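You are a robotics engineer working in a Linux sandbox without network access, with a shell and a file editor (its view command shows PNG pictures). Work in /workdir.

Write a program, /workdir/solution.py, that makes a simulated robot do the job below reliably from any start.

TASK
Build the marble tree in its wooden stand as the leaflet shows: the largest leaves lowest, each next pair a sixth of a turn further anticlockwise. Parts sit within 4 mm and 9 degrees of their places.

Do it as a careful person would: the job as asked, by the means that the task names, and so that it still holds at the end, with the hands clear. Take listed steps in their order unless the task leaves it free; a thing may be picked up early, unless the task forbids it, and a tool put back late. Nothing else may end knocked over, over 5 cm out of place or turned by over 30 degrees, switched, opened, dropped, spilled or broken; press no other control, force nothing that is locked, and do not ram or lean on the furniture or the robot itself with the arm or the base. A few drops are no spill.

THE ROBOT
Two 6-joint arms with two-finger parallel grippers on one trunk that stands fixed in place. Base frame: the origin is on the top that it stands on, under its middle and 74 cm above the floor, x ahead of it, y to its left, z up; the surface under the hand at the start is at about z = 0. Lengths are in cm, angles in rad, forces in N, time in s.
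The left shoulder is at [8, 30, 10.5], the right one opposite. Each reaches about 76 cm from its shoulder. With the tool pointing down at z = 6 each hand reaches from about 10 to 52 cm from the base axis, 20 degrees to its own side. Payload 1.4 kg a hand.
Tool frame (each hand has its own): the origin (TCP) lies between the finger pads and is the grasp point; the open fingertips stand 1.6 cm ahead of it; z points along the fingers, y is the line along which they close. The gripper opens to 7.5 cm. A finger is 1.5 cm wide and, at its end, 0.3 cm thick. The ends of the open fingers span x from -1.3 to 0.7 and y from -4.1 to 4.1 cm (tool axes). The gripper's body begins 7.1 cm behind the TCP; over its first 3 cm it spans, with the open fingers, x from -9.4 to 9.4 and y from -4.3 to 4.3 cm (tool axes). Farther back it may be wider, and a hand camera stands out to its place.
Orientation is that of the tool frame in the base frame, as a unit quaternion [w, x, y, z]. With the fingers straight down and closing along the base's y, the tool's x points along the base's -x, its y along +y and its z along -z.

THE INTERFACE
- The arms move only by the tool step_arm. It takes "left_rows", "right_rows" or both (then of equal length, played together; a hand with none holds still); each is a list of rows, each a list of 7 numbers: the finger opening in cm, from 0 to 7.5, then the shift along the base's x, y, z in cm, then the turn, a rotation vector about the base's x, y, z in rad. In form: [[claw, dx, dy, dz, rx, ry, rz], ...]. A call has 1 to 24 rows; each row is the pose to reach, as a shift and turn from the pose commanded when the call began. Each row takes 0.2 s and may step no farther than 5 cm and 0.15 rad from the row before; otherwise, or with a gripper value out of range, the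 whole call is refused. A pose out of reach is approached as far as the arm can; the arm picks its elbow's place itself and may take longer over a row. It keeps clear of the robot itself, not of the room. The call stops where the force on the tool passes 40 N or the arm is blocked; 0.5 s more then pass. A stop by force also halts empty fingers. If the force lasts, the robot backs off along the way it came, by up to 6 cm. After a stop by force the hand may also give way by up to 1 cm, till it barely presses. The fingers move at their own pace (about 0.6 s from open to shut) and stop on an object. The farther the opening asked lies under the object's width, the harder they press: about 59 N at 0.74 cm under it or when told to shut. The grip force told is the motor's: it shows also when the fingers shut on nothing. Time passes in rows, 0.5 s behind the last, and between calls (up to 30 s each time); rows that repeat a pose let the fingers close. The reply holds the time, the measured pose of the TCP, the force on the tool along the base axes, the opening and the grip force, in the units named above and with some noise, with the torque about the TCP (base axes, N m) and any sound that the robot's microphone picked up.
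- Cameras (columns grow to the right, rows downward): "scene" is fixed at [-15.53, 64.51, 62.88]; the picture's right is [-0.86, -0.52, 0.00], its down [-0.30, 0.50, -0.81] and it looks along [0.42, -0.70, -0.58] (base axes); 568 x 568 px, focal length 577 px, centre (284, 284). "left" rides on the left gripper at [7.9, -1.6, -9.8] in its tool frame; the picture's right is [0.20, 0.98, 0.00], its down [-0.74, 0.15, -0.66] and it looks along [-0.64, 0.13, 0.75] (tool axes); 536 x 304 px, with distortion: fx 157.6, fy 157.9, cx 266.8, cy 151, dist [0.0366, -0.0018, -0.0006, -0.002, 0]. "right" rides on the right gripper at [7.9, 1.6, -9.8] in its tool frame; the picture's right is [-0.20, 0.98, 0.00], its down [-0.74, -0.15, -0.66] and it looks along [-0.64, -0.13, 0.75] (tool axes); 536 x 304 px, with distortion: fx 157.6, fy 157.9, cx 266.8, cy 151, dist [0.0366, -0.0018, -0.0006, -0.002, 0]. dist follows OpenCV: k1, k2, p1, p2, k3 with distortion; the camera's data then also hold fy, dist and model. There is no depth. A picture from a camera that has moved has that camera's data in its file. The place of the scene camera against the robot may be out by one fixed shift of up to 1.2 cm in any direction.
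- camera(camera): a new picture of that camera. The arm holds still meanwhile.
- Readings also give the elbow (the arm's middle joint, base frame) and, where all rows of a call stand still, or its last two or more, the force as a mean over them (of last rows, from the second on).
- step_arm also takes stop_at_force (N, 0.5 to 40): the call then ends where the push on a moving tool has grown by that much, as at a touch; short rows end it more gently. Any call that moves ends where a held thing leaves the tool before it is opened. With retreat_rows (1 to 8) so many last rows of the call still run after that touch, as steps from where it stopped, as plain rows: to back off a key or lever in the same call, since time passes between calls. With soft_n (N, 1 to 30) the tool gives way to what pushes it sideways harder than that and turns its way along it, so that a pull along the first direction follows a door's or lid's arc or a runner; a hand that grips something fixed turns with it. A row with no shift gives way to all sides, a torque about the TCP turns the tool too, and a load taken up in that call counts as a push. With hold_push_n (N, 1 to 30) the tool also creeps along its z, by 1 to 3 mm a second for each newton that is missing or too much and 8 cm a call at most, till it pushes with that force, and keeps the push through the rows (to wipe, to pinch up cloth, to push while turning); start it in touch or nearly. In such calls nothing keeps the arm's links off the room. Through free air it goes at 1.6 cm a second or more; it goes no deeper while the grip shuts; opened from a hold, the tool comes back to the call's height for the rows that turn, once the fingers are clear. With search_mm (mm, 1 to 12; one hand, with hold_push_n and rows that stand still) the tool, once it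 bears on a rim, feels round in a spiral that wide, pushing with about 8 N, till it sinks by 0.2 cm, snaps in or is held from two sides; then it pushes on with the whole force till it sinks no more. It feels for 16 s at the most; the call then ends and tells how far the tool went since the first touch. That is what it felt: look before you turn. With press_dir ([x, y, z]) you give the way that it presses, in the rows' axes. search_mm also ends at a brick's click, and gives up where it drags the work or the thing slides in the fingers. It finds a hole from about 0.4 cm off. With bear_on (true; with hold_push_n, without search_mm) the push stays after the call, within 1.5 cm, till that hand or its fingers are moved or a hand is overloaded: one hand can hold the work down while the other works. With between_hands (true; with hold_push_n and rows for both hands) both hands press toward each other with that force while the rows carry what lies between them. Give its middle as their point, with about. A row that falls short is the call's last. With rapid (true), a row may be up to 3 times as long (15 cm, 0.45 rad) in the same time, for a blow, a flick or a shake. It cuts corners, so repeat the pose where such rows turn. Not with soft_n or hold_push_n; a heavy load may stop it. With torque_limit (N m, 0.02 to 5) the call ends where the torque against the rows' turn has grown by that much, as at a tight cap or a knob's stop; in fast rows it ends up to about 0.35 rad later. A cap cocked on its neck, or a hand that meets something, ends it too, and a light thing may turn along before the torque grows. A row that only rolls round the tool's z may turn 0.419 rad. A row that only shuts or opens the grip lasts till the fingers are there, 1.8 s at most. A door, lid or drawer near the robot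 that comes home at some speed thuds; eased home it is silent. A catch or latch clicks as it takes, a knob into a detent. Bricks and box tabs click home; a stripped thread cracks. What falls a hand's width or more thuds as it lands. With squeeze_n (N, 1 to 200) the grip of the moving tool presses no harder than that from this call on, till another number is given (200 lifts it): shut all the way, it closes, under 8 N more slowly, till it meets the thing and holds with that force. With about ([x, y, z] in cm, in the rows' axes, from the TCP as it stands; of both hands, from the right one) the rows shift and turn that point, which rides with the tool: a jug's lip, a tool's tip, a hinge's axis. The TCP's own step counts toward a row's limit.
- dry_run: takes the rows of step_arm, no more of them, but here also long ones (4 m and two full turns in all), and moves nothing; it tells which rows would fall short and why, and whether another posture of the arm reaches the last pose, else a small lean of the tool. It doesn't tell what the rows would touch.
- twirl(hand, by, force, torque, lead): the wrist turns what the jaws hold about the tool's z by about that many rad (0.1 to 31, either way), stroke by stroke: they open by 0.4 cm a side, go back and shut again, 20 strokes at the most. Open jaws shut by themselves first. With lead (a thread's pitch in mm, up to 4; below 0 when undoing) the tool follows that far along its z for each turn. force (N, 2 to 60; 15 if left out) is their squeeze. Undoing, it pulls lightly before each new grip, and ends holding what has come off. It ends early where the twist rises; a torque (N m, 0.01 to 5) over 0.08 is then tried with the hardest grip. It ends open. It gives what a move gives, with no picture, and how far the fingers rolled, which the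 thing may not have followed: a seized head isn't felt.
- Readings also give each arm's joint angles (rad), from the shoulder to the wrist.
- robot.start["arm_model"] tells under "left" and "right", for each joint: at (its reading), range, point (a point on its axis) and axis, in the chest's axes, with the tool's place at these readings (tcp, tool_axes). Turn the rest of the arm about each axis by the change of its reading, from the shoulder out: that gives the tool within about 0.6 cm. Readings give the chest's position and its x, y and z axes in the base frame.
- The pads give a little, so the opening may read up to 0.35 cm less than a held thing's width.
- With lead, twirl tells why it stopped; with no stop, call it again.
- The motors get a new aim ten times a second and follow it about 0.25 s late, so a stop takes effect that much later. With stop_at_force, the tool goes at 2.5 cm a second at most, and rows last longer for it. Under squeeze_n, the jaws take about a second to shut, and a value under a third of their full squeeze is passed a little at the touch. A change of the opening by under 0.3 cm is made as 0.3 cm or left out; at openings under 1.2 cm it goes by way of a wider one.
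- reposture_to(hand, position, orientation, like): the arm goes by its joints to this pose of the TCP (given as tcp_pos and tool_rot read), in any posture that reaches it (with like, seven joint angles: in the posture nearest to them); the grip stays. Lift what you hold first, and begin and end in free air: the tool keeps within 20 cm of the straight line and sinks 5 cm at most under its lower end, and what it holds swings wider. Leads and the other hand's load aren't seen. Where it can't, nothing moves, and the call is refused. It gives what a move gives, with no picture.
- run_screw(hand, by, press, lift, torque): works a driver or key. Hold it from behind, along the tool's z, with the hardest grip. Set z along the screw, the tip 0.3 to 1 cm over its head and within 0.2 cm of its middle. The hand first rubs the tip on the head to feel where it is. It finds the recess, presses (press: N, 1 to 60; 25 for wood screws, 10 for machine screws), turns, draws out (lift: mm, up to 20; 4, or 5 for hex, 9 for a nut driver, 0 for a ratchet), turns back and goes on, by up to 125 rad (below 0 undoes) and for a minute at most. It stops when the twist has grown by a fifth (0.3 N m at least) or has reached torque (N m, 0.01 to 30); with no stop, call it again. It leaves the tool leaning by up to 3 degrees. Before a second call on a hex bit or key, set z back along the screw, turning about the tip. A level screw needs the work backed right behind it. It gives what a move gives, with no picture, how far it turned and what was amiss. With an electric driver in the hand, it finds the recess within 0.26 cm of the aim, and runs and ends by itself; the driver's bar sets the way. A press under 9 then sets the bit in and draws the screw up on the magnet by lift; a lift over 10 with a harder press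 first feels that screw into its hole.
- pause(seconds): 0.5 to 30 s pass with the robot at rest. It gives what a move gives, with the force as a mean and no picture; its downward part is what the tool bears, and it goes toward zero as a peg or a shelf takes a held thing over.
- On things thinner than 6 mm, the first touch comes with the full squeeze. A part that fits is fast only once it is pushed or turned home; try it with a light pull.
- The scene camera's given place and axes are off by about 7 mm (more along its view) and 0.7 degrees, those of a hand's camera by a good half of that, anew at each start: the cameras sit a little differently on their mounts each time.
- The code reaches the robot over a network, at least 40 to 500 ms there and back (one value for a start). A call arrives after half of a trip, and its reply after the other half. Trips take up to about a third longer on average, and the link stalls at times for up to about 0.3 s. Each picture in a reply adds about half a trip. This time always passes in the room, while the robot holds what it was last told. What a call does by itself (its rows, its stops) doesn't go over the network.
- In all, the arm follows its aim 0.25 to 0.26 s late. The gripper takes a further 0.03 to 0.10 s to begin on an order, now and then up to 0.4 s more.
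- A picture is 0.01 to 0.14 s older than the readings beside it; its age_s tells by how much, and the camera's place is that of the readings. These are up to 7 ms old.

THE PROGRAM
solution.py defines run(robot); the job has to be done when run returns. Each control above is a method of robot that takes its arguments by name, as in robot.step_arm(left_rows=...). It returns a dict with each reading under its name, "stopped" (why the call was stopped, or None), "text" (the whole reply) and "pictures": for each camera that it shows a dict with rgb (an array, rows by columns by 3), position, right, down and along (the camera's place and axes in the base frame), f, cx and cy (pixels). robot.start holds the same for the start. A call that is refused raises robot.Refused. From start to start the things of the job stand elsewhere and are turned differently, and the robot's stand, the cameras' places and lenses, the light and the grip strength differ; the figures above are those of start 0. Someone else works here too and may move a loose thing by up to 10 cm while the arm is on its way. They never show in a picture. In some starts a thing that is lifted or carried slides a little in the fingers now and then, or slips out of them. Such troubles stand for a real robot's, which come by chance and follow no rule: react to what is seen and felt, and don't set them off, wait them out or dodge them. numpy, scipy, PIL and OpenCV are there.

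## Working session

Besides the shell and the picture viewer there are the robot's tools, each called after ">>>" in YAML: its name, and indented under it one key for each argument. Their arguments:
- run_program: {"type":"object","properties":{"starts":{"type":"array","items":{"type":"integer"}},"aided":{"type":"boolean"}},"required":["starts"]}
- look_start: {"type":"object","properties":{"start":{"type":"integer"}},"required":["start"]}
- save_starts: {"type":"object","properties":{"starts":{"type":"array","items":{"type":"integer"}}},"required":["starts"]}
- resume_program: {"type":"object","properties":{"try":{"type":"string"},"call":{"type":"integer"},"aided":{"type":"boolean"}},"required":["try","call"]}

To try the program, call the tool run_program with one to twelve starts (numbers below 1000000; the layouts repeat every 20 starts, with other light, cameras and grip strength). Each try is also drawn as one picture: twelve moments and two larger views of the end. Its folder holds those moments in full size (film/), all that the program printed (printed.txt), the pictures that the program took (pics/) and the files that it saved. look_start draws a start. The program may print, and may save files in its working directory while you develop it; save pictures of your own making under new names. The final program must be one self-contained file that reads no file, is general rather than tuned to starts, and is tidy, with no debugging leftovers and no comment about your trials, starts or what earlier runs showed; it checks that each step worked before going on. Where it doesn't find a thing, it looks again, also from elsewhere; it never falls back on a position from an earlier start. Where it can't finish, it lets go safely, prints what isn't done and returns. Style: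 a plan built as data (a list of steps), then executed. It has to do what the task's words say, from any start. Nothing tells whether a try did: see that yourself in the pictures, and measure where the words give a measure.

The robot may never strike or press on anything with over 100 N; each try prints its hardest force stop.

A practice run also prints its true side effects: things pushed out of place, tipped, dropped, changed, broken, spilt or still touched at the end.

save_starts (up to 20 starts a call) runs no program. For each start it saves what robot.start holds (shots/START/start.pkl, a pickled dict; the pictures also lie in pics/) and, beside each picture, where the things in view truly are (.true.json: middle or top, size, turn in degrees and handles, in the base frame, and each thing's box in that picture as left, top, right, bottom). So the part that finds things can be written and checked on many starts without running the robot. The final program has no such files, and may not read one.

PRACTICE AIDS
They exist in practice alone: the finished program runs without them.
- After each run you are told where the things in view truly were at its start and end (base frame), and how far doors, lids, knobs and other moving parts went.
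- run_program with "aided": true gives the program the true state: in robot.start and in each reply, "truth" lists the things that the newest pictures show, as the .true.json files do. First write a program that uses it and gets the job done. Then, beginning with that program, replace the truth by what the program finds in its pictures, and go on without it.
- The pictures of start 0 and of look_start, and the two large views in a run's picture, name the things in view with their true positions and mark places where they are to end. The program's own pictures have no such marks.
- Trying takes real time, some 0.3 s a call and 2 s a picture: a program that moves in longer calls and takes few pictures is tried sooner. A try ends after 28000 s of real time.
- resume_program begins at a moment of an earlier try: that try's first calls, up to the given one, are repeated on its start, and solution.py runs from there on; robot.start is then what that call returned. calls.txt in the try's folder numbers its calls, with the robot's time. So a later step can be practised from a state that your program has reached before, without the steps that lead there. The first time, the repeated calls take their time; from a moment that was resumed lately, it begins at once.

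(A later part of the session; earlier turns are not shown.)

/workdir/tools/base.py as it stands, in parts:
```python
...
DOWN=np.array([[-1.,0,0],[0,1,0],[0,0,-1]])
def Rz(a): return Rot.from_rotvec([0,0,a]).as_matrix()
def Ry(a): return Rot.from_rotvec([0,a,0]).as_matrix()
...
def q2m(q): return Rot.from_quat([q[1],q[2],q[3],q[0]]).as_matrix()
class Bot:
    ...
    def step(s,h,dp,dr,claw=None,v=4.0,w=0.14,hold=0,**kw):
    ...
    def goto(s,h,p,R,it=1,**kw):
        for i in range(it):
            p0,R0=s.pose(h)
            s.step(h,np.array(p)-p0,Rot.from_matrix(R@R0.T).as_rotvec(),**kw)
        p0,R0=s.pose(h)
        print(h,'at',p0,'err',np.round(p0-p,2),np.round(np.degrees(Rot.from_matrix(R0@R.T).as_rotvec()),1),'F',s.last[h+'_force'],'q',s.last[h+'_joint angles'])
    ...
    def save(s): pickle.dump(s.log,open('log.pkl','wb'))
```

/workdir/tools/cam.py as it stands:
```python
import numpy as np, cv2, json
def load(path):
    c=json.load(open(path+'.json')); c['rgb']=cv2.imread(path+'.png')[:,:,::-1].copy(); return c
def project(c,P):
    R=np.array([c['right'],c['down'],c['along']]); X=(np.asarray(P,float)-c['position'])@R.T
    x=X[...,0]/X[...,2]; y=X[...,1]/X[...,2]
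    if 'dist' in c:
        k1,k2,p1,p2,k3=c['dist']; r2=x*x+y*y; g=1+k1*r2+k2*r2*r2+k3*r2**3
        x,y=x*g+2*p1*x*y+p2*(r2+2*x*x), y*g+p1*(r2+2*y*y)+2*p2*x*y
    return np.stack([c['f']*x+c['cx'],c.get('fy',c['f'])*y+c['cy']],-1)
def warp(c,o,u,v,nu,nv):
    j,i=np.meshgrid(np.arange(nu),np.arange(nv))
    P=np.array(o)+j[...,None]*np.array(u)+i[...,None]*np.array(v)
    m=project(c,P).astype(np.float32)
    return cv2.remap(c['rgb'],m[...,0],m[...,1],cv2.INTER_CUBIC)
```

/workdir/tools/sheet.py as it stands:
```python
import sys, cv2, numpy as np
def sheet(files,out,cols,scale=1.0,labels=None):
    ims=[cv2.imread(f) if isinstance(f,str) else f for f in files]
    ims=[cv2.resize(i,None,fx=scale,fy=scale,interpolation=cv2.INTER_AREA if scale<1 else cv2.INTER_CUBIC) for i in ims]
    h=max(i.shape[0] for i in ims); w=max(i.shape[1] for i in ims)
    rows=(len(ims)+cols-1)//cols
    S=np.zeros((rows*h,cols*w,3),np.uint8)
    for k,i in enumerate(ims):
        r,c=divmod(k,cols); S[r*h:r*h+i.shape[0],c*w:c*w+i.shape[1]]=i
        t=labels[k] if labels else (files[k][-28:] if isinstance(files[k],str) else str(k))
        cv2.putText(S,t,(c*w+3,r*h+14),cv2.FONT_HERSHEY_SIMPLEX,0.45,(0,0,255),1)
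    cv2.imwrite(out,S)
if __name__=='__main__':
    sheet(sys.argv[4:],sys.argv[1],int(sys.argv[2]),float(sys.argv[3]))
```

View /workdir/view/a.png

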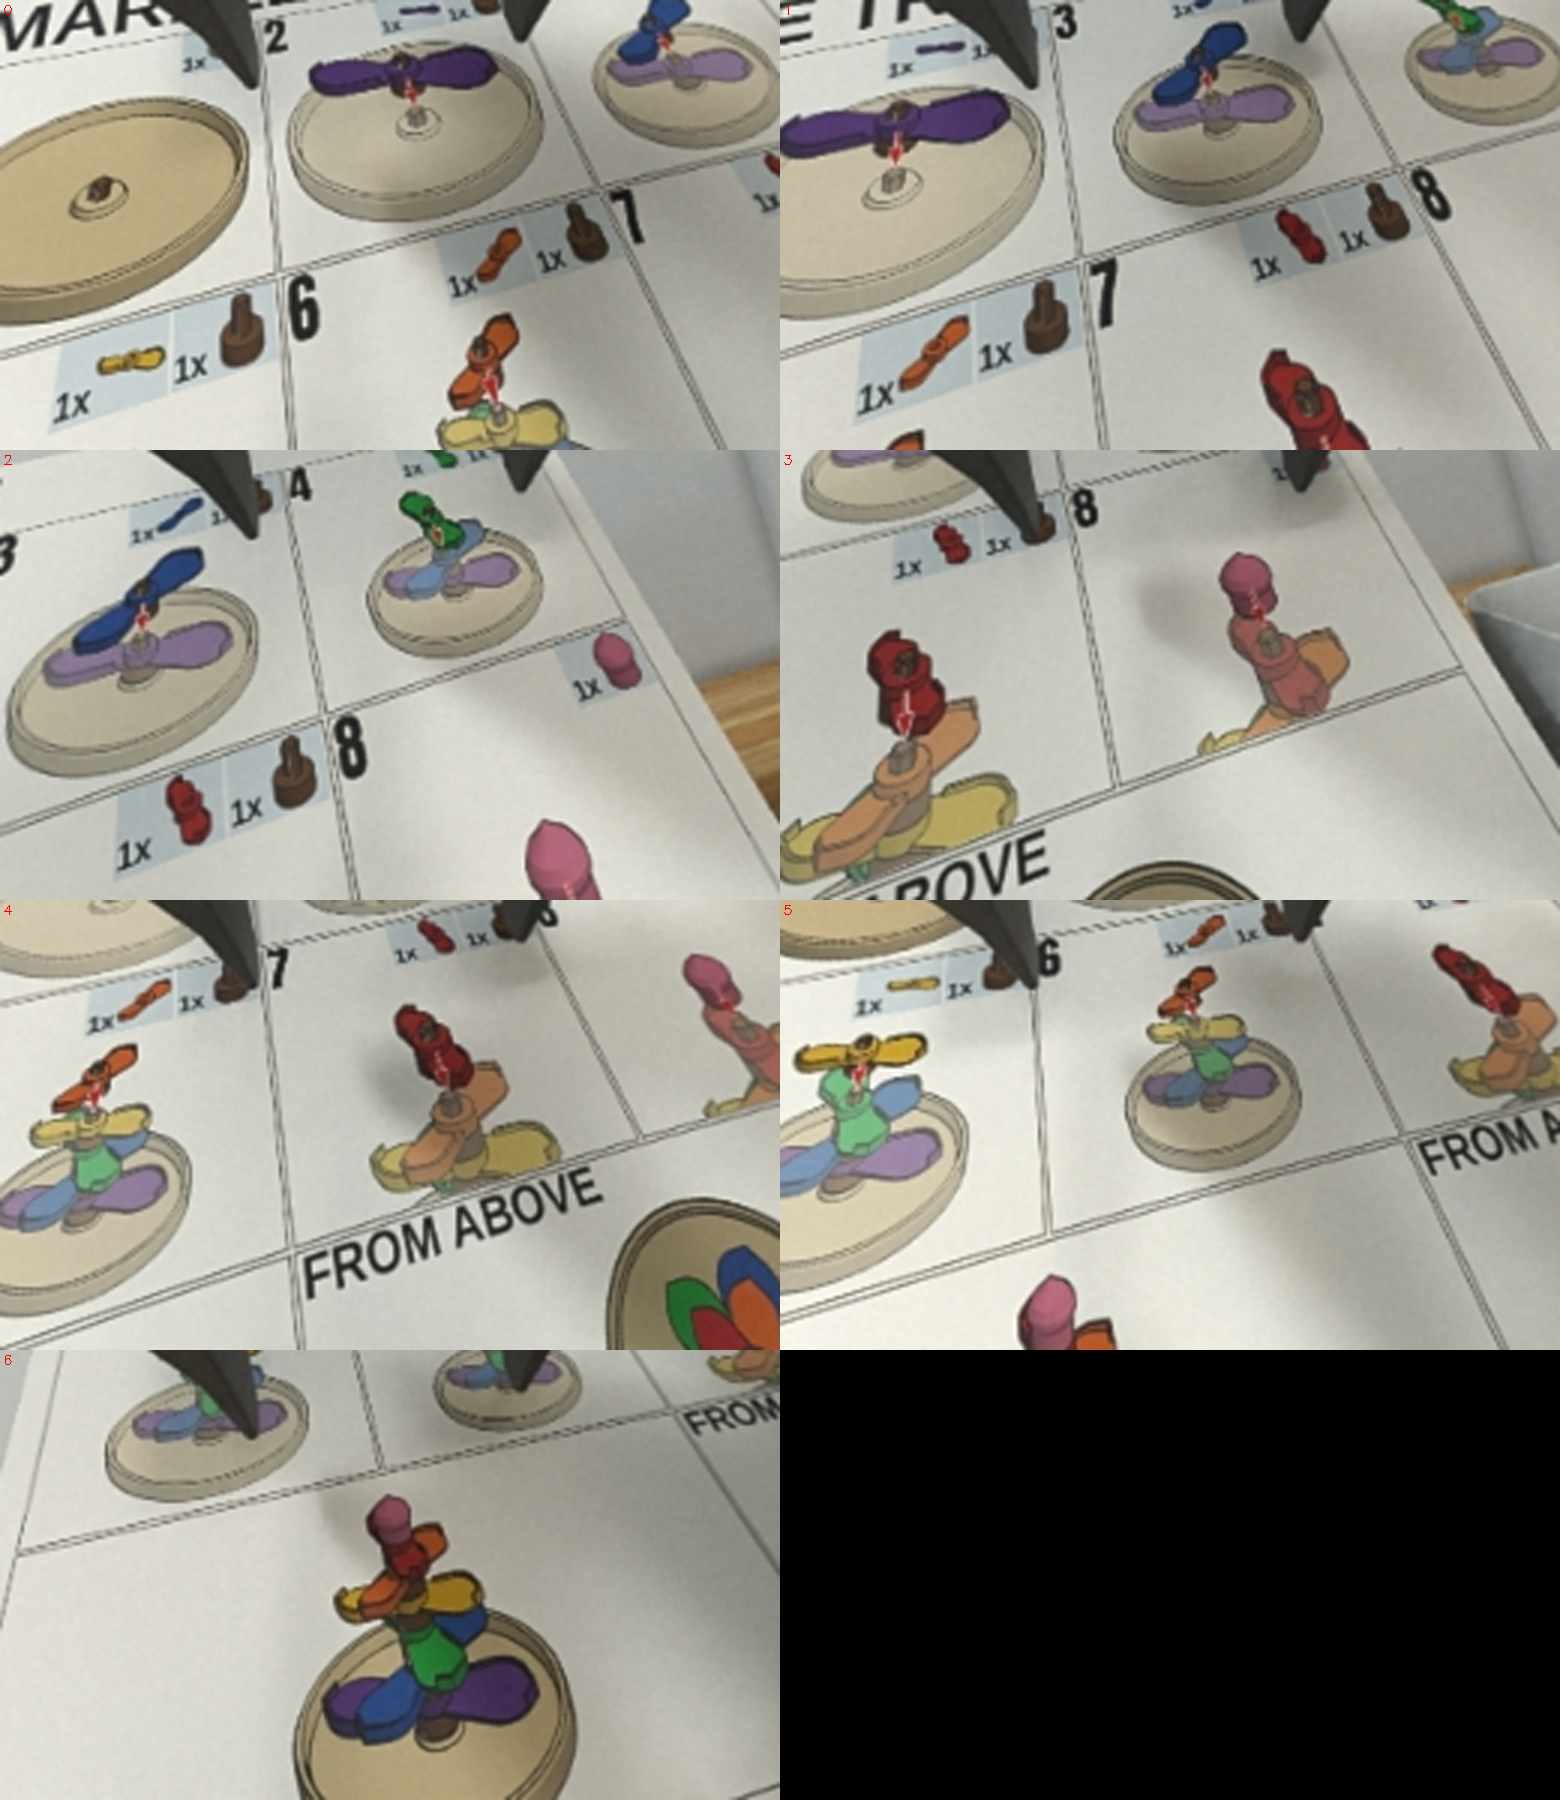

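View /workdir/view/b.png

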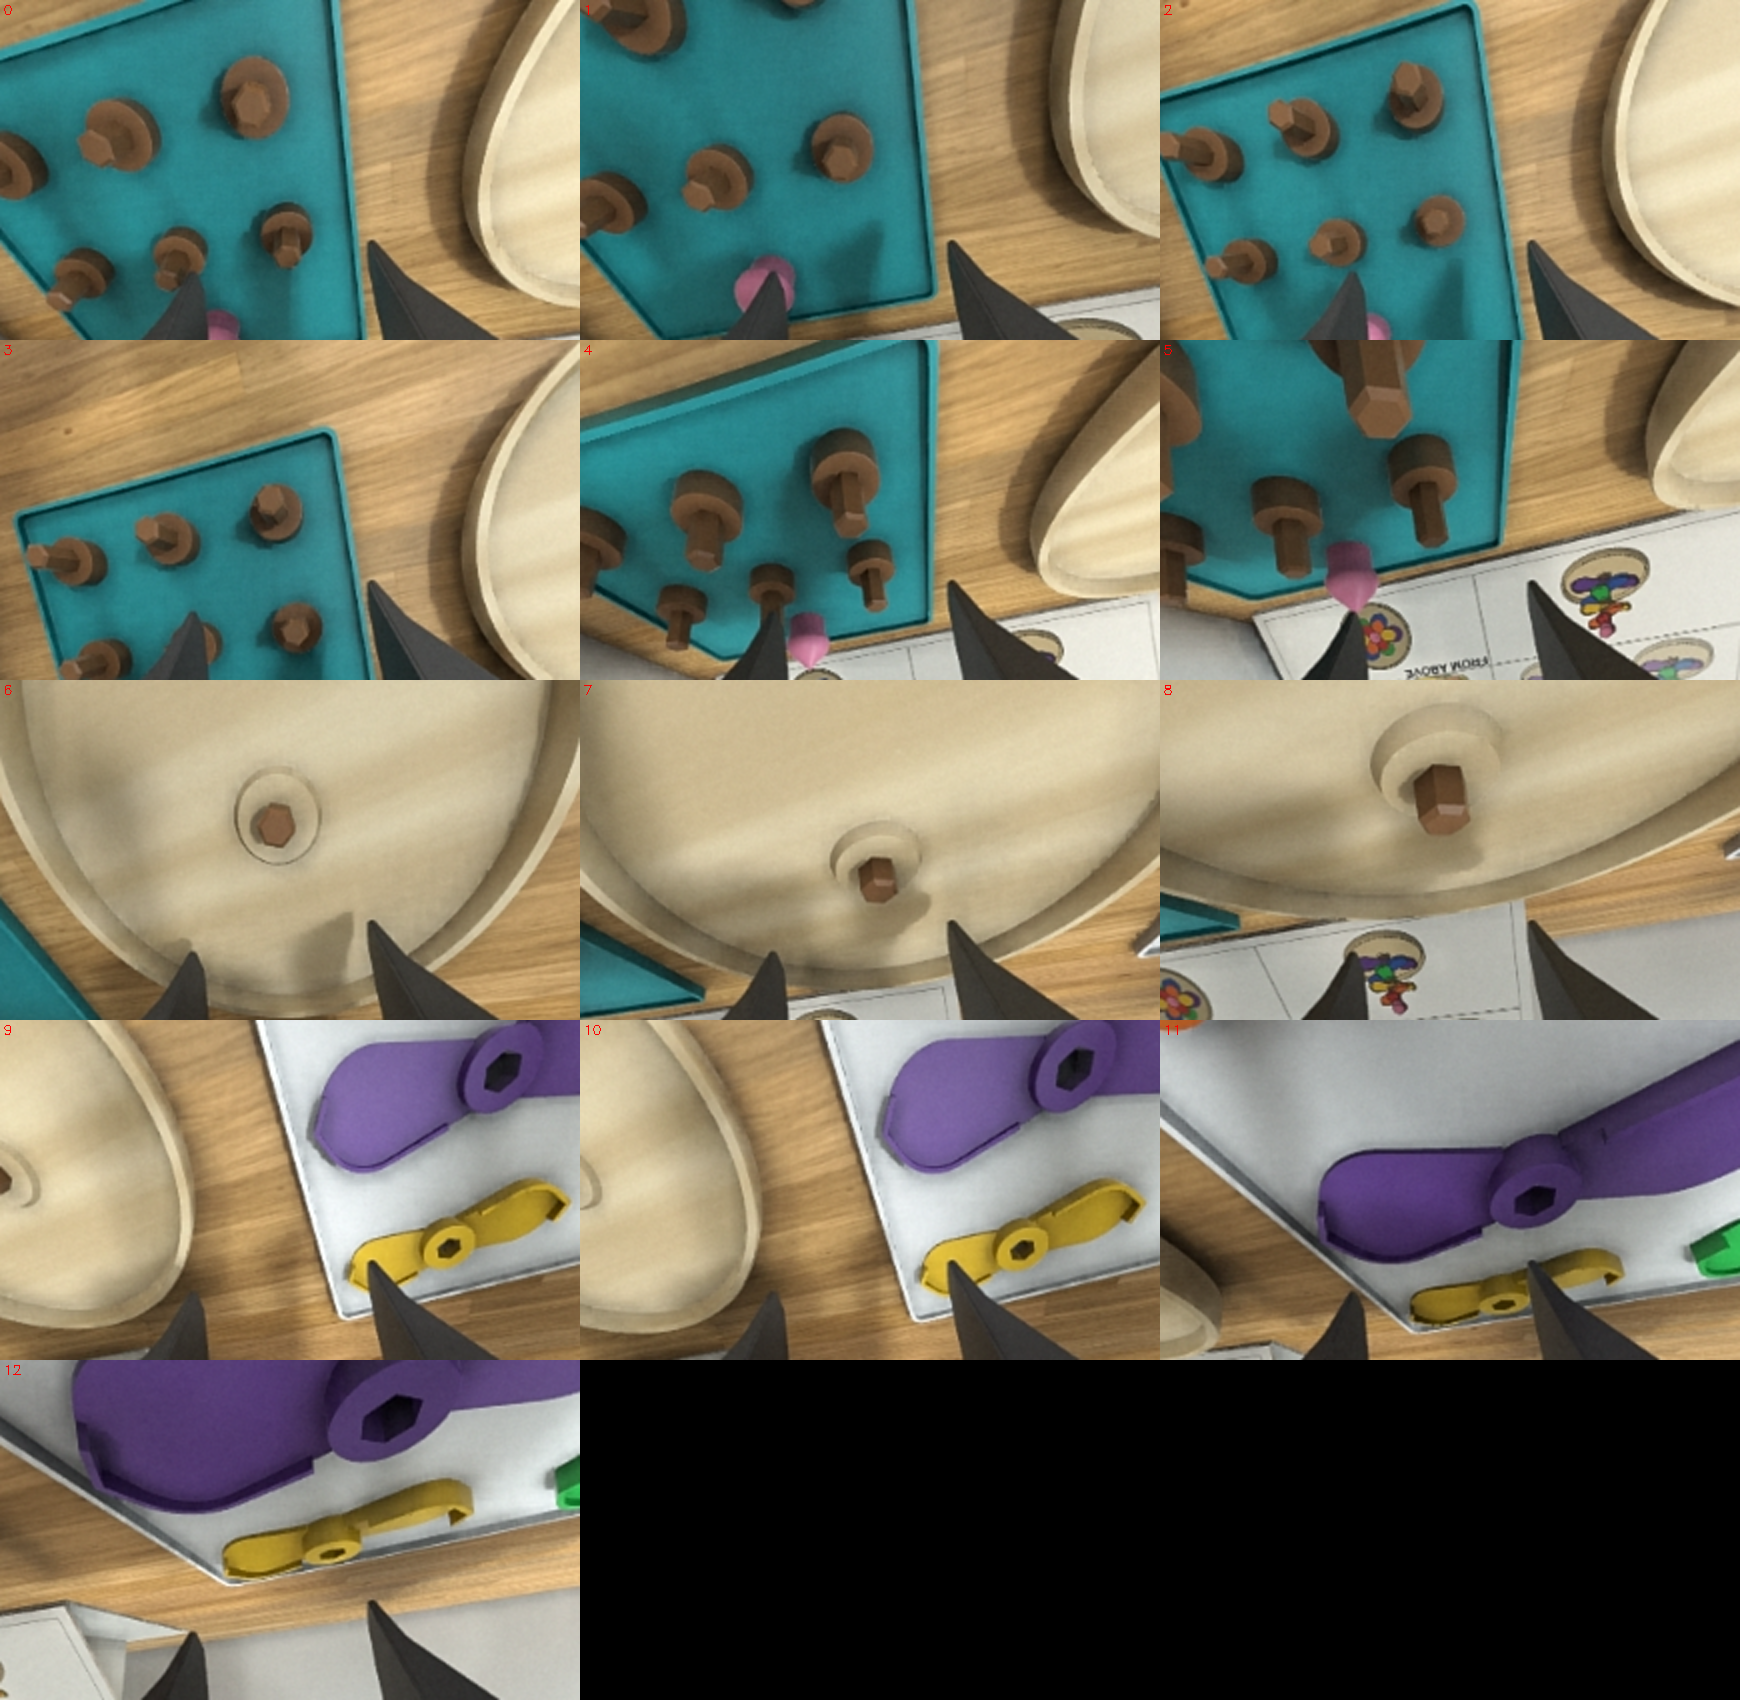

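```bash
cd /workdir
cat > tools/kin.py <<'E'
import numpy as np
from scipy.spatial.transform import Rotation as Rot
class Kin:
    def __init__(s,m,chest):
        i=[0,1,3,4,5,6]; s.i=i
        s.at=np.array(m['at'])[i]; s.lim=np.array(m['range'])[i]
        s.pt=np.array(m['point'])[i]+chest; s.ax=np.array(m['axis'])[i]; s.ax/=np.linalg.norm(s.ax,axis=1)[:,None]
        s.p=np.array(m['tcp'])+chest; s.R=Rot.from_matrix(np.array(m['tool_axes']).T).as_matrix()
    def fk(s,q,jac=False):
        R=np.eye(3); t=np.zeros(3); A=[];P=[]
        for k in range(6):
            A.append(R@s.ax[k]); P.append(R@s.pt[k]+t)
            r=Rot.from_rotvec(s.ax[k]*(q[k]-s.at[k])).as_matrix()
            t=t+R@(s.pt[k]-r@s.pt[k]); R=R@r
        p=R@s.p+t
        if not jac: return p,R@s.R
        A=np.array(A);P=np.array(P)
        return p,R@s.R,np.vstack([np.cross(A,p-P).T,A.T])
    def ik(s,p,R,q):
        q=np.array(q,float)
        for _ in range(60):
            p0,R0,J=s.fk(q,True)
            W=np.array([1,1,1,20,20,20.])
            e=np.r_[p-p0,Rot.from_matrix(R@R0.T).as_rotvec()]*W
            if np.linalg.norm(e)<1e-4: break
            J=J*W[:,None]
            d=np.linalg.solve(J.T@J+0.05*np.eye(6),J.T@e)
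            q=np.clip(q+d*min(1,0.3/np.abs(d).max()),s.lim[:,0],s.lim[:,1])
        return q,np.linalg.norm(e)
E
cat > tools/e1.py <<'E'
def run(robot):
    h='right'
    K=Kin(robot.start['arm_model'][h],np.array([0,0,10.5]))
    last=robot.start
    pc=np.array(last[h+'_tcp_pos']); Rc=q2m(last[h+'_tool_rot'])
    log=[]
    def go(p,R,tag,n=None,hold=0):
        nonlocal pc,Rc,last
        dp=p-pc; dr=Rot.from_matrix(R@Rc.T).as_rotvec()
        n=n or int(max(1,np.ceil(np.linalg.norm(dp)/3),np.ceil(np.linalg.norm(dr)/0.1)))
        rows=[[7.5,*map(float,dp*(k+1)/n),*map(float,dr*(k+1)/n)] for k in range(n)]
        rows+=[rows[-1]]*hold
        last=robot.step_arm(right_rows=rows); pc,Rc=p,R
        log.append((tag,p,R,{k:v for k,v in last.items() if k not in('truth','text')}))
    p0=np.array([29,-9,10.]); R0=Rz(0.74)@Ry(-0.4)@DOWN
    go(p0,R0,'go')
    q0,_=K.ik(p0,R0,K.at)
    for j in range(6):
        seq=list(np.arange(1,7))+list(np.arange(5,-7,-1))+list(np.arange(-5,1))
        for k in seq:
            q=q0.copy(); q[j]+=k*(0.004 if j<3 else 0.008)
            go(*K.fk(q),('joint',j,k))
    for k in range(3):
        r=robot.pause(seconds=2); log.append(('pause',pc,Rc,{k:v for k,v in r.items() if k not in('truth','text')}))
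    for dz in (3,2,1,0.5,0,-0.5,-1,-1.5,-2,-2.5,-3,-2,-1,0):
        go(p0+[0,0,dz],R0,('z',dz))
    pickle.dump((log,robot.start['arm_model']),open('log.pkl','wb'))
E
cat tools/base.py tools/kin.py tools/e1.py > solution.py
```

```text
(no output)
```

>>> run_program:
  starts: [0,7]

```text
start 0: the program ran to its end; ended at 197 s after 162 calls; force stops 0; side effects: none; picture: runs/005_start0/film.png
truly, at the start (base frame, cm): tree stand middle [28.9, -9.1, 1.4], turned -83.0 degrees; trunk piece middle [23.6, -27.4, 2.3], turned -86.0 degrees; purple leaf pair middle [30.8, 14.2, 1.0], turned -88.0 degrees; trunk piece middle [23.5, -33.6, 2.3], turned -105.0 degrees; blue leaf pair middle [22.2, 26.4, 1.0], turned -81.0 degrees; trunk piece middle [23.4, -39.8, 2.3], turned -69.0 degrees; green leaf pair middle [37.5, 28.2, 1.0], turned -90.0 degrees; trunk piece middle [29.8, -27.5, 2.3], turned -82.0 degrees; yellow leaf pair middle [38.7, 13.0, 1.0], turned -79.0 degrees; trunk piece middle [29.7, -33.7, 2.3], turned -97.0 degrees; orange leaf pair middle [23.3, 11.2, 1.0], turned -92.0 degrees; trunk piece middle [29.6, -39.9, 2.3], turned -74.0 degrees; red leaf pair middle [29.6, 29.4, 1.0], turned -77.0 degrees; pink bud middle [35.9, -33.8, 2.5], turned -81.0 degrees; marble tree leaflet middle [52.1, -26.2, 13.3], turned -90.0 degrees; trunk tray middle [29.7, -33.7, 0.5], turned -91.0 degrees
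truly, at the end (base frame, cm): tree stand middle [28.9, -9.1, 1.4], turned -83.0 degrees; trunk piece middle [23.6, -27.4, 2.3], turned -86.0 degrees; purple leaf pair middle [30.8, 14.2, 1.0], turned -88.0 degrees; trunk piece middle [23.5, -33.6, 2.3], turned -105.0 degrees; blue leaf pair middle [22.2, 26.4, 1.0], turned -81.0 degrees; trunk piece middle [23.4, -39.8, 2.3], turned -69.0 degrees; green leaf pair middle [37.5, 28.2, 1.0], turned -90.0 degrees; trunk piece middle [29.8, -27.5, 2.3], turned -82.0 degrees; yellow leaf pair middle [38.7, 13.0, 1.0], turned -79.0 degrees; trunk piece middle [29.7, -33.7, 2.3], turned -97.0 degrees; orange leaf pair middle [23.3, 11.2, 1.0], turned -92.0 degrees; trunk piece middle [29.6, -39.9, 2.3], turned -74.0 degrees; red leaf pair middle [29.6, 29.4, 1.0], turned -77.0 degrees; pink bud middle [35.9, -33.8, 2.5], turned -81.0 degrees; leaf tray middle [30.4, 20.3, 0.5], turned -85.0 degrees; trunk tray middle [29.7, -33.7, 0.5], turned -91.0 degrees

start 7: the program ran to its end; ended at 134 s after 162 calls; force stops 0; side effects: none; picture: runs/005_start7/film.png
truly, at the start (base frame, cm): tree stand middle [32.2, -6.8, 1.4], turned -94.0 degrees; trunk piece middle [21.8, -29.6, 2.3], turned -77.0 degrees; purple leaf pair middle [31.0, 13.9, 1.0], turned -93.0 degrees; trunk piece middle [22.6, -35.8, 2.3], turned -96.0 degrees; blue leaf pair middle [23.3, 26.7, 1.0], turned -86.0 degrees; trunk piece middle [23.4, -41.9, 2.3], turned -60.0 degrees; green leaf pair middle [38.7, 27.3, 1.0], turned -95.0 degrees; trunk piece middle [27.9, -28.8, 2.3], turned -73.0 degrees; yellow leaf pair middle [38.7, 12.1, 1.0], turned -84.0 degrees; trunk piece middle [28.8, -35.0, 2.3], turned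 -88.0 degrees; orange leaf pair middle [23.3, 11.5, 1.0], turned -97.0 degrees; trunk piece middle [29.6, -41.1, 2.3], turned -65.0 degrees; red leaf pair middle [31.0, 29.1, 1.0], turned -82.0 degrees; pink bud middle [34.9, -34.1, 2.5], turned -72.0 degrees; trunk tray middle [28.8, -35.0, 0.5], turned -82.0 degrees; marble tree leaflet middle [56.5, -23.5, 13.3], turned -92.0 degrees
truly, at the end (base frame, cm): tree stand middle [32.2, -6.8, 1.4], turned -94.0 degrees; trunk piece middle [21.8, -29.6, 2.3], turned -77.0 degrees; purple leaf pair middle [31.0, 13.9, 1.0], turned -93.0 degrees; trunk piece middle [22.6, -35.8, 2.3], turned -96.0 degrees; blue leaf pair middle [23.3, 26.7, 1.0], turned -86.0 degrees; trunk piece middle [23.4, -41.9, 2.3], turned -60.0 degrees; green leaf pair middle [38.7, 27.3, 1.0], turned -95.0 degrees; trunk piece middle [27.9, -28.8, 2.3], turned -73.0 degrees; yellow leaf pair middle [38.7, 12.1, 1.0], turned -84.0 degrees; trunk piece middle [28.8, -35.0, 2.3], turned -88.0 degrees; orange leaf pair middle [23.3, 11.5, 1.0], turned -97.0 degrees; trunk piece middle [29.6, -41.1, 2.3], turned -65.0 degrees; red leaf pair middle [31.0, 29.1, 1.0], turned -82.0 degrees; pink bud middle [34.9, -34.1, 2.5], turned -72.0 degrees; leaf tray middle [31.0, 20.0, 0.5], turned -90.0 degrees; trunk tray middle [28.8, -35.0, 0.5], turned -82.0 degrees
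```

```bash
cd /workdir; python - <<'E'
import sys,pickle; sys.path.insert(0,'tools')
from base import *; from kin import *
np.set_printoptions(precision=1,suppress=True,linewidth=200)
for run in ['005_start0','005_start7']:
    log,am=pickle.load(open(f'runs/{run}/log.pkl','rb'))
    K=Kin(am['right'],np.array([0,0,10.5]))
    out={}
    for tag,p,R,r in log:
        q=np.array(r['right_joint angles'])[K.i]
        qc,_=K.ik(p,R,q)
        pm=np.array(r['right_tcp_pos']); Rm=q2m(r['right_tool_rot'])
        pf,Rf=K.fk(q)
        if tag[0]=='joint':
            out.setdefault(tag[1],[]).append(((q-qc)[tag[1]]*1000,q[tag[1]]*1000))
        else: print(tag,'q-qc',(q-qc)*1000,'p-pc mm',(pm-p)*10,'fk-p',(pf-pm)*10, r['right_force'])
    for j in out: 
        a=np.array(out[j]); print(j,(a[:,1]-a[0,1]).round().astype(int))
E
```

```text
go q-qc [ -8.9  17.6 -18.7  11.4  -6.7   3. ] p-pc mm [ 2.6  0.1 -0.1] fk-p [0.1 0.2 0. ] [0.4, 0.3, -0.5]
pause q-qc [ 0.1 -1.4  0.3  1.4 -1.7 -7. ] p-pc mm [ 0.  -0.3  0.5] fk-p [-0.3  0.  -0.3] [0.8, 0.8, 0.2]
pause q-qc [ 0.1 -1.4  0.3 -0.6 -1.7 -7. ] p-pc mm [ 0.  -0.3  0.5] fk-p [ 0.1  0.3 -0.2] [0.1, 0.5, 0.2]
pause q-qc [-1.9 -1.4  0.3 -0.6 -1.7 -7. ] p-pc mm [ 0.  -0.3  0.4] fk-p [ 0.5 -0.1 -0.1] [0.2, -0.3, 0.1]
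('z', 3) q-qc [ -1.9   7.5  14.  -10.1  -1.7  -7. ] p-pc mm [-0.1 -1.2 -5.7] fk-p [-0.1  0.2 -0.2] [1.2, -0.5, -0.2]
('z', 2) q-qc [ 0.1  4.8 -4.  -2.4 -1.7 -5. ] p-pc mm [ 1.   0.5 -0.4] fk-p [0.2 0.7 0.3] [0.9, 1.2, 1.3]
('z', 1) q-qc [-1.9  2.5 -4.5  2.4 -1.7 -5. ] p-pc mm [0.9 0.1 0.7] fk-p [-0.1 -0.1 -0.2] [1.0, -0.3, 1.6]
('z', 0.5) q-qc [-1.9  0.7 -7.8  3.4 -1.7 -5. ] p-pc mm [1.2 0.3 1.8] fk-p [0.1 0.1 0.2] [0.2, 0.3, 0.4]
('z', 0) q-qc [-1.9 -1.4 -7.7  4.4 -1.7 -5. ] p-pc mm [1.2 0.4 2.6] fk-p [-0.1 -0.1 -0.1] [-0.5, 0.0, 0.8]
('z', -0.5) q-qc [ -1.9  -3.9 -10.3   5.5  -1.7  -5. ] p-pc mm [1.4 0.8 4.2] fk-p [ 0.1 -0.2 -0.2] [-0.2, 0.8, 0.8]
('z', -1) q-qc [-1.9 -6.8 -9.6  6.7 -1.7 -5. ] p-pc mm [1.2 0.7 4.9] fk-p [ 0.  -0.3 -0.4] [-0.3, 0.9, 0.4]
('z', -1.5) q-qc [  0.1 -10.1  -7.5   5.9  -1.7  -3. ] p-pc mm [0.6 0.5 4.8] fk-p [-0.1  0.2  0.1] [0.1, -0.3, 1.8]
('z', -2) q-qc [  0.1 -10.7  -8.2   7.3  -1.7  -3. ] p-pc mm [0.7 0.6 5.2] fk-p [-0.2  0.1  0. ] [0.0, 0.1, 0.8]
('z', -2.5) q-qc [ 0.1 -8.8 -7.5  6.7 -1.7 -3. ] p-pc mm [0.6 0.6 4.7] fk-p [-0.1  0.1 -0.2] [0.6, 0.5, 0.7]
('z', -3) q-qc [  2.1  -5.3 -12.5   7.2  -1.7  -3. ] p-pc mm [1.3 1.8 4.9] fk-p [-0.2  0.2  0. ] [0.0, -1.4, 0.7]
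('z', -2) q-qc [ 2.1  3.3 15.8 -6.7 -1.7 -2. ] p-pc mm [-2.8 -1.4 -4.9] fk-p [-0.  -0.1 -0.4] [-1.5, 0.0, -1.0]
('z', -1) q-qc [  0.1  10.2  14.4 -14.3  -1.7  -3. ] p-pc mm [-1.  -0.8 -6.4] fk-p [ 0.3  0.4 -0.2] [-0.6, -0.3, -0.6]
('z', 0) q-qc [  0.1   8.6  16.3 -12.6  -1.7  -3. ] p-pc mm [-0.8 -0.6 -6.7] fk-p [-0.4 -0.3 -0.1] [0.0, 0.1, -0.7]
0 [  0   3   7  10  13  17  17  13  12  12  10   7   1  -2  -7 -11 -14 -18 -18 -16 -14 -11  -9  -6]
1 [  0   1   1   1   1   1   1   3   3   3   3   3   1  -6  -6 -13 -13 -21 -21 -21 -21 -21 -20 -13]
2 [  0   5   8  15  17  19  19  19  19  17  14   8   7   3  -2  -6 -11 -16 -16 -14 -14 -14  -6  -6]
3 [  0   9  12  18  31  38  38  31  30  18   9   5   2 -14 -17 -23 -31 -49 -49 -42 -35 -30 -21 -14]
4 [  0   1  19  20  29  36  36  29  31  20  14   8  -6  -4 -18 -30 -32 -41 -42 -39 -34 -23 -20  -9]
5 [  0   4  14  21  34  37  37  32  30  18  18   6  -6  -6 -19 -31 -31 -41 -41 -36 -34 -26 -22 -10]
go q-qc [-17.1   1.4  -2.6   9.6 -13.7 -14.1] p-pc mm [ 1.4 -3.5  0. ] fk-p [-0.1 -0.3 -0.1] [1.2, 0.3, 0.9]
pause q-qc [-0.1 -1.6  2.4 -2.4 -1.7 -9.1] p-pc mm [ 0.3 -0.1 -0.1] fk-p [-0.2 -0.  -0. ] [-0.7, 0.2, 0.1]
pause q-qc [-0.1 -1.6  2.4 -2.4 -1.7 -9.1] p-pc mm [ 0.3 -0.1 -0.1] fk-p [-0.2 -0.  -0. ] [0.0, 0.1, -0.6]
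pause q-qc [-0.1 -1.6  0.4 -2.4 -1.7 -9.1] p-pc mm [ 0.3 -0.1 -0.1] fk-p [0.2 0.3 0.6] [0.0, 0.1, -0.3]
('z', 3) q-qc [-0.1  5.3 12.1 -5.  -1.7 -3.1] p-pc mm [-1.5 -1.1 -4.9] fk-p [ 0.2  0.1 -0.1] [-0.1, -0.2, -0.8]
('z', 2) q-qc [ -0.1   4.5 -14.8  10.7  -1.7  -3.1] p-pc mm [0.5 0.9 2.5] fk-p [ 0.3 -0.   0.1] [0.4, 0.4, 0.0]
('z', 1) q-qc [ -0.1   2.2 -15.4  16.5  -1.7  -3.1] p-pc mm [-0.3  0.2  3.3] fk-p [ 0.2 -0.1 -0.1] [0.4, 0.8, 1.5]
('z', 0.5) q-qc [ -2.1   0.5 -15.6  14.5  -1.7  -3.1] p-pc mm [0.7 0.3 3.9] fk-p [ 0.1 -0.2 -0.1] [0.3, 0.5, 1.2]
('z', 0) q-qc [ -2.1  -1.6 -16.6  15.6  -1.7  -3.1] p-pc mm [0.6 0.3 4.6] fk-p [ 0.3 -0.2  0.1] [0.1, 0.1, -0.2]
('z', -0.5) q-qc [ -0.1  -4.1 -11.2  14.7  -1.7  -2.1] p-pc mm [-0.5  0.2  3.9] fk-p [ 0.1 -0.4 -0.1] [1.3, -0.4, 1.3]
('z', -1) q-qc [  1.9  -7.  -13.5  16.8  -1.7  -2.1] p-pc mm [-0.6  0.   5. ] fk-p [-0.1  0.4  0.2] [-0.5, 0.9, -0.2]
('z', -1.5) q-qc [  1.9  -7.3 -14.4  14.1   0.3  -2.1] p-pc mm [-0.1  1.2  5.3] fk-p [ 0.4 -0.3  0.4] [0.5, 0.8, 1.2]
('z', -2) q-qc [ -0.1  -8.9 -10.1  14.4  -1.7  -2.1] p-pc mm [0.  0.  5.2] fk-p [-0.4 -0.1 -0.3] [0.8, -0.1, 0.7]
('z', -2.5) q-qc [ -2.1  -4.  -10.4  11.8  -1.7  -2.1] p-pc mm [0.5 0.1 4. ] fk-p [ 0.1 -0.2 -0.3] [-0.1, 0.2, -1.2]
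('z', -3) q-qc [-0.1 -6.5 -7.4  9.3 -1.7 -0.1] p-pc mm [0.1 0.4 3.8] fk-p [-0.1 -0.1 -0.2] [0.2, 0.7, 0.2]
('z', -2) q-qc [-0.1  2.1 20.9 -8.6 -1.7 -2.1] p-pc mm [-3.2 -2.9 -6.3] fk-p [ 0.   0.2 -0.1] [0.1, 0.5, -1.3]
('z', -1) q-qc [ -2.1   7.   18.5 -13.2  -1.7  -2.1] p-pc mm [-1.6 -2.  -6.8] fk-p [ 0.3  0.2 -0.1] [0.1, -0.1, -0.8]
('z', 0) q-qc [-3.1  7.4 11.4 -7.4 -1.7 -3.1] p-pc mm [-1.  -1.7 -5.2] fk-p [ 0.5  0.2 -0. ] [-0.2, -0.5, -0.8]
0 [ 0  7 12 15 22 27 26 27 24 22 17 15 10  8  5 -2 -7 -7 -7 -4 -2  0  1  7]
1 [  0   0   0   0  11  11  11  11  11  11   9   9   2   2  -7  -7  -7 -17 -15 -15 -15 -15 -14 -12]
2 [  0   0   6  13  14  21  21  21  21  18  13  11   6   2   0  -7 -15 -17 -17 -17 -15 -15  -8  -7]
3 [  0   1  10  15  24  34  34  34  29  24  17   7  -6  -7 -20 -27 -37 -41 -41 -39 -32 -30 -20  -9]
4 [  0  10  16  21  28  42  40  38  33  21  21   9   0 -12 -12 -26 -33 -47 -46 -40 -33 -23 -18 -14]
5 [  0  10  12  24  33  42  42  35  31  19  17   7  -5  -5 -18 -26 -30 -40 -40 -37 -33 -25 -23 -11]
```

```bash
cd /workdir
python - <<'E'
import sys,glob; sys.path.insert(0,'tools')
from cam import *
from sheet import sheet
ims=[]
for s in range(20):
    a=cv2.imread(f'shots/{s}/pics/000_left.png')[0:140,30:380]; b=cv2.imread(f'shots/{s}/pics/000_right.png')[0:140,90:440]
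    ims.append(np.vstack([a,b]))
sheet(ims,'view/a.png',5,1)
E
```

```text
(no output)
```

View /workdir/view/a.png

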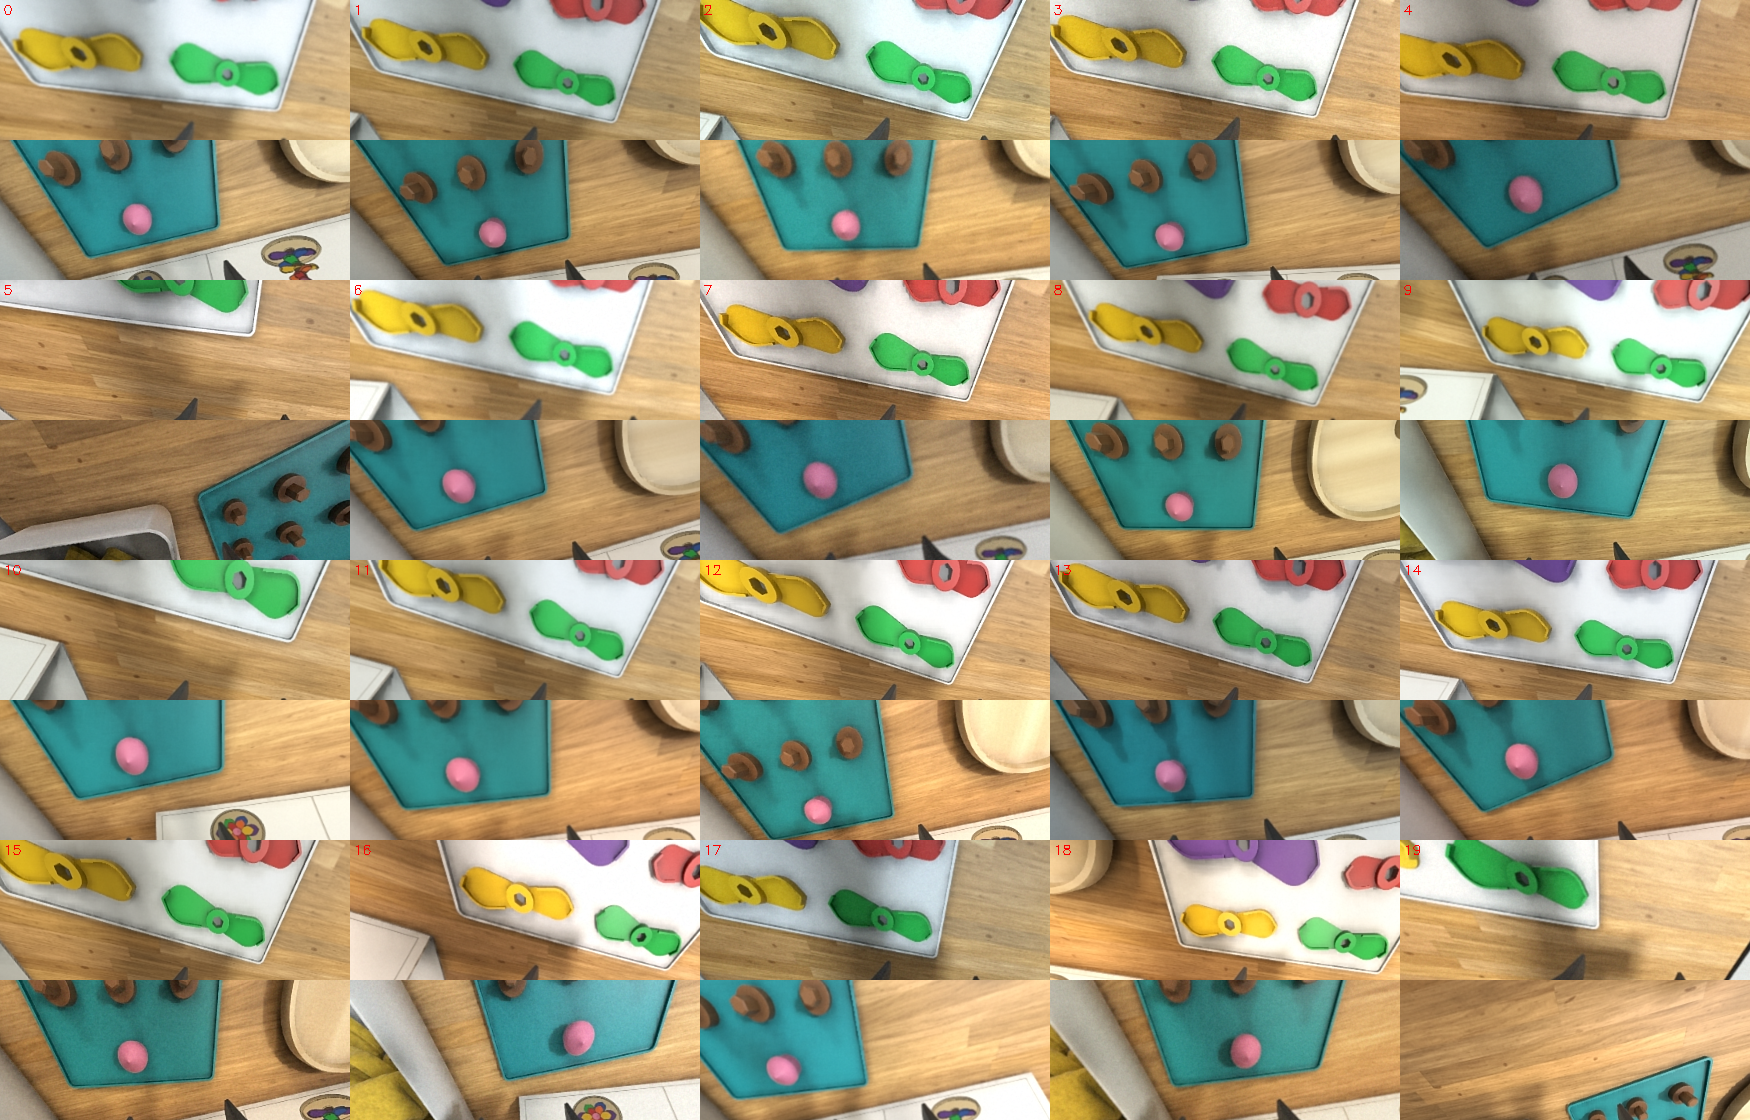

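```bash
cd /workdir; cat > tools/e1.py <<'E'
def run(robot):
    b=Bot(robot)
    def T(name,near=None):
        L=[t for t in b.last['truth'] if t['name']==name]
        if near is not None: L.sort(key=lambda t:np.linalg.norm(np.array(t['centre'])-near))
        return L[0]
    def pic(c,tag):
        r=robot.camera(camera=c); b.log.append((tag,c,r,{k:v for k,v in b.last.items() if k!='text'}))
    tr={t['name']:t for t in robot.start['truth']}
    for col in ['purple','yellow','green','red','blue','orange']:
        c=np.array(tr[col+' leaf pair']['centre'])
        for az,tilt,back,z in ((0,0,4.5,4.0),(0,-0.45,-1,4.5),(-1.2,-0.3,2,4.0),(0.6,-0.3,2,4.0)):
            p=c+Rz(az)@[back,0,0]; p[2]=z
            b.goto('left',p+[0,0,1],Rz(az)@Ry(tilt)@DOWN,it=1); pic('left',col)
    b.goto('left',[30,12,12],Ry(-0.3)@DOWN)
    b.goto('right',[32,-33,12],Ry(-0.2)@DOWN); pic('right','trunks')
    for p,az,t in (([33,-30,7],0,0),([36,-36,7],0,0),([28,-30,7],0,-0.45),([30,-36,7],0.5,-0.45),([30,-36,7],-0.5,-0.45),([40,-36.8,7],0,-0.45),([39,-36.8,8],0,-0.75),([36,-38,8],0.9,-0.6)):
        b.goto('right',p,Rz(az)@Ry(t)@DOWN); pic('right','trunks')
    s=np.array(tr['tree stand']['centre'])
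    b.goto('right',[30,-20,12],Ry(-0.3)@DOWN); pic('right','stand')
    for az,tilt,back,z in ((0.7,0,0,10),(0.7,0,4,5),(0.7,-0.45,0,6),(0.2,-0.8,1,7),(1.4,-0.8,1,7),(0.7,-0.45,0,16)):
        p=s+Rz(az)@[back,0,0]; p[2]=z
        b.goto('right',p,Rz(az)@Ry(tilt)@DOWN); pic('right','stand')
    b.goto('right',s+[0,0,7],Rz(0.7)@Ry(-0.45)@DOWN)
    for az in (0,-0.4):
        R=Rz(az)@Ry(-0.35)@DOWN
        b.goto('left',s+[0,0,7]-R@[3,-13,0],R,it=2); pic('left','fingers')
        for w in (7.5,4,2,0):
            b.step('right',[0,0,0],[0,0,0],claw=w); pic('left',f'fingers{w}'); 
            if az==0: pic('right',f'own{w}')
    b.save()
E
cat tools/base.py tools/kin.py tools/e1.py > solution.py
```

```text
(no output)
```

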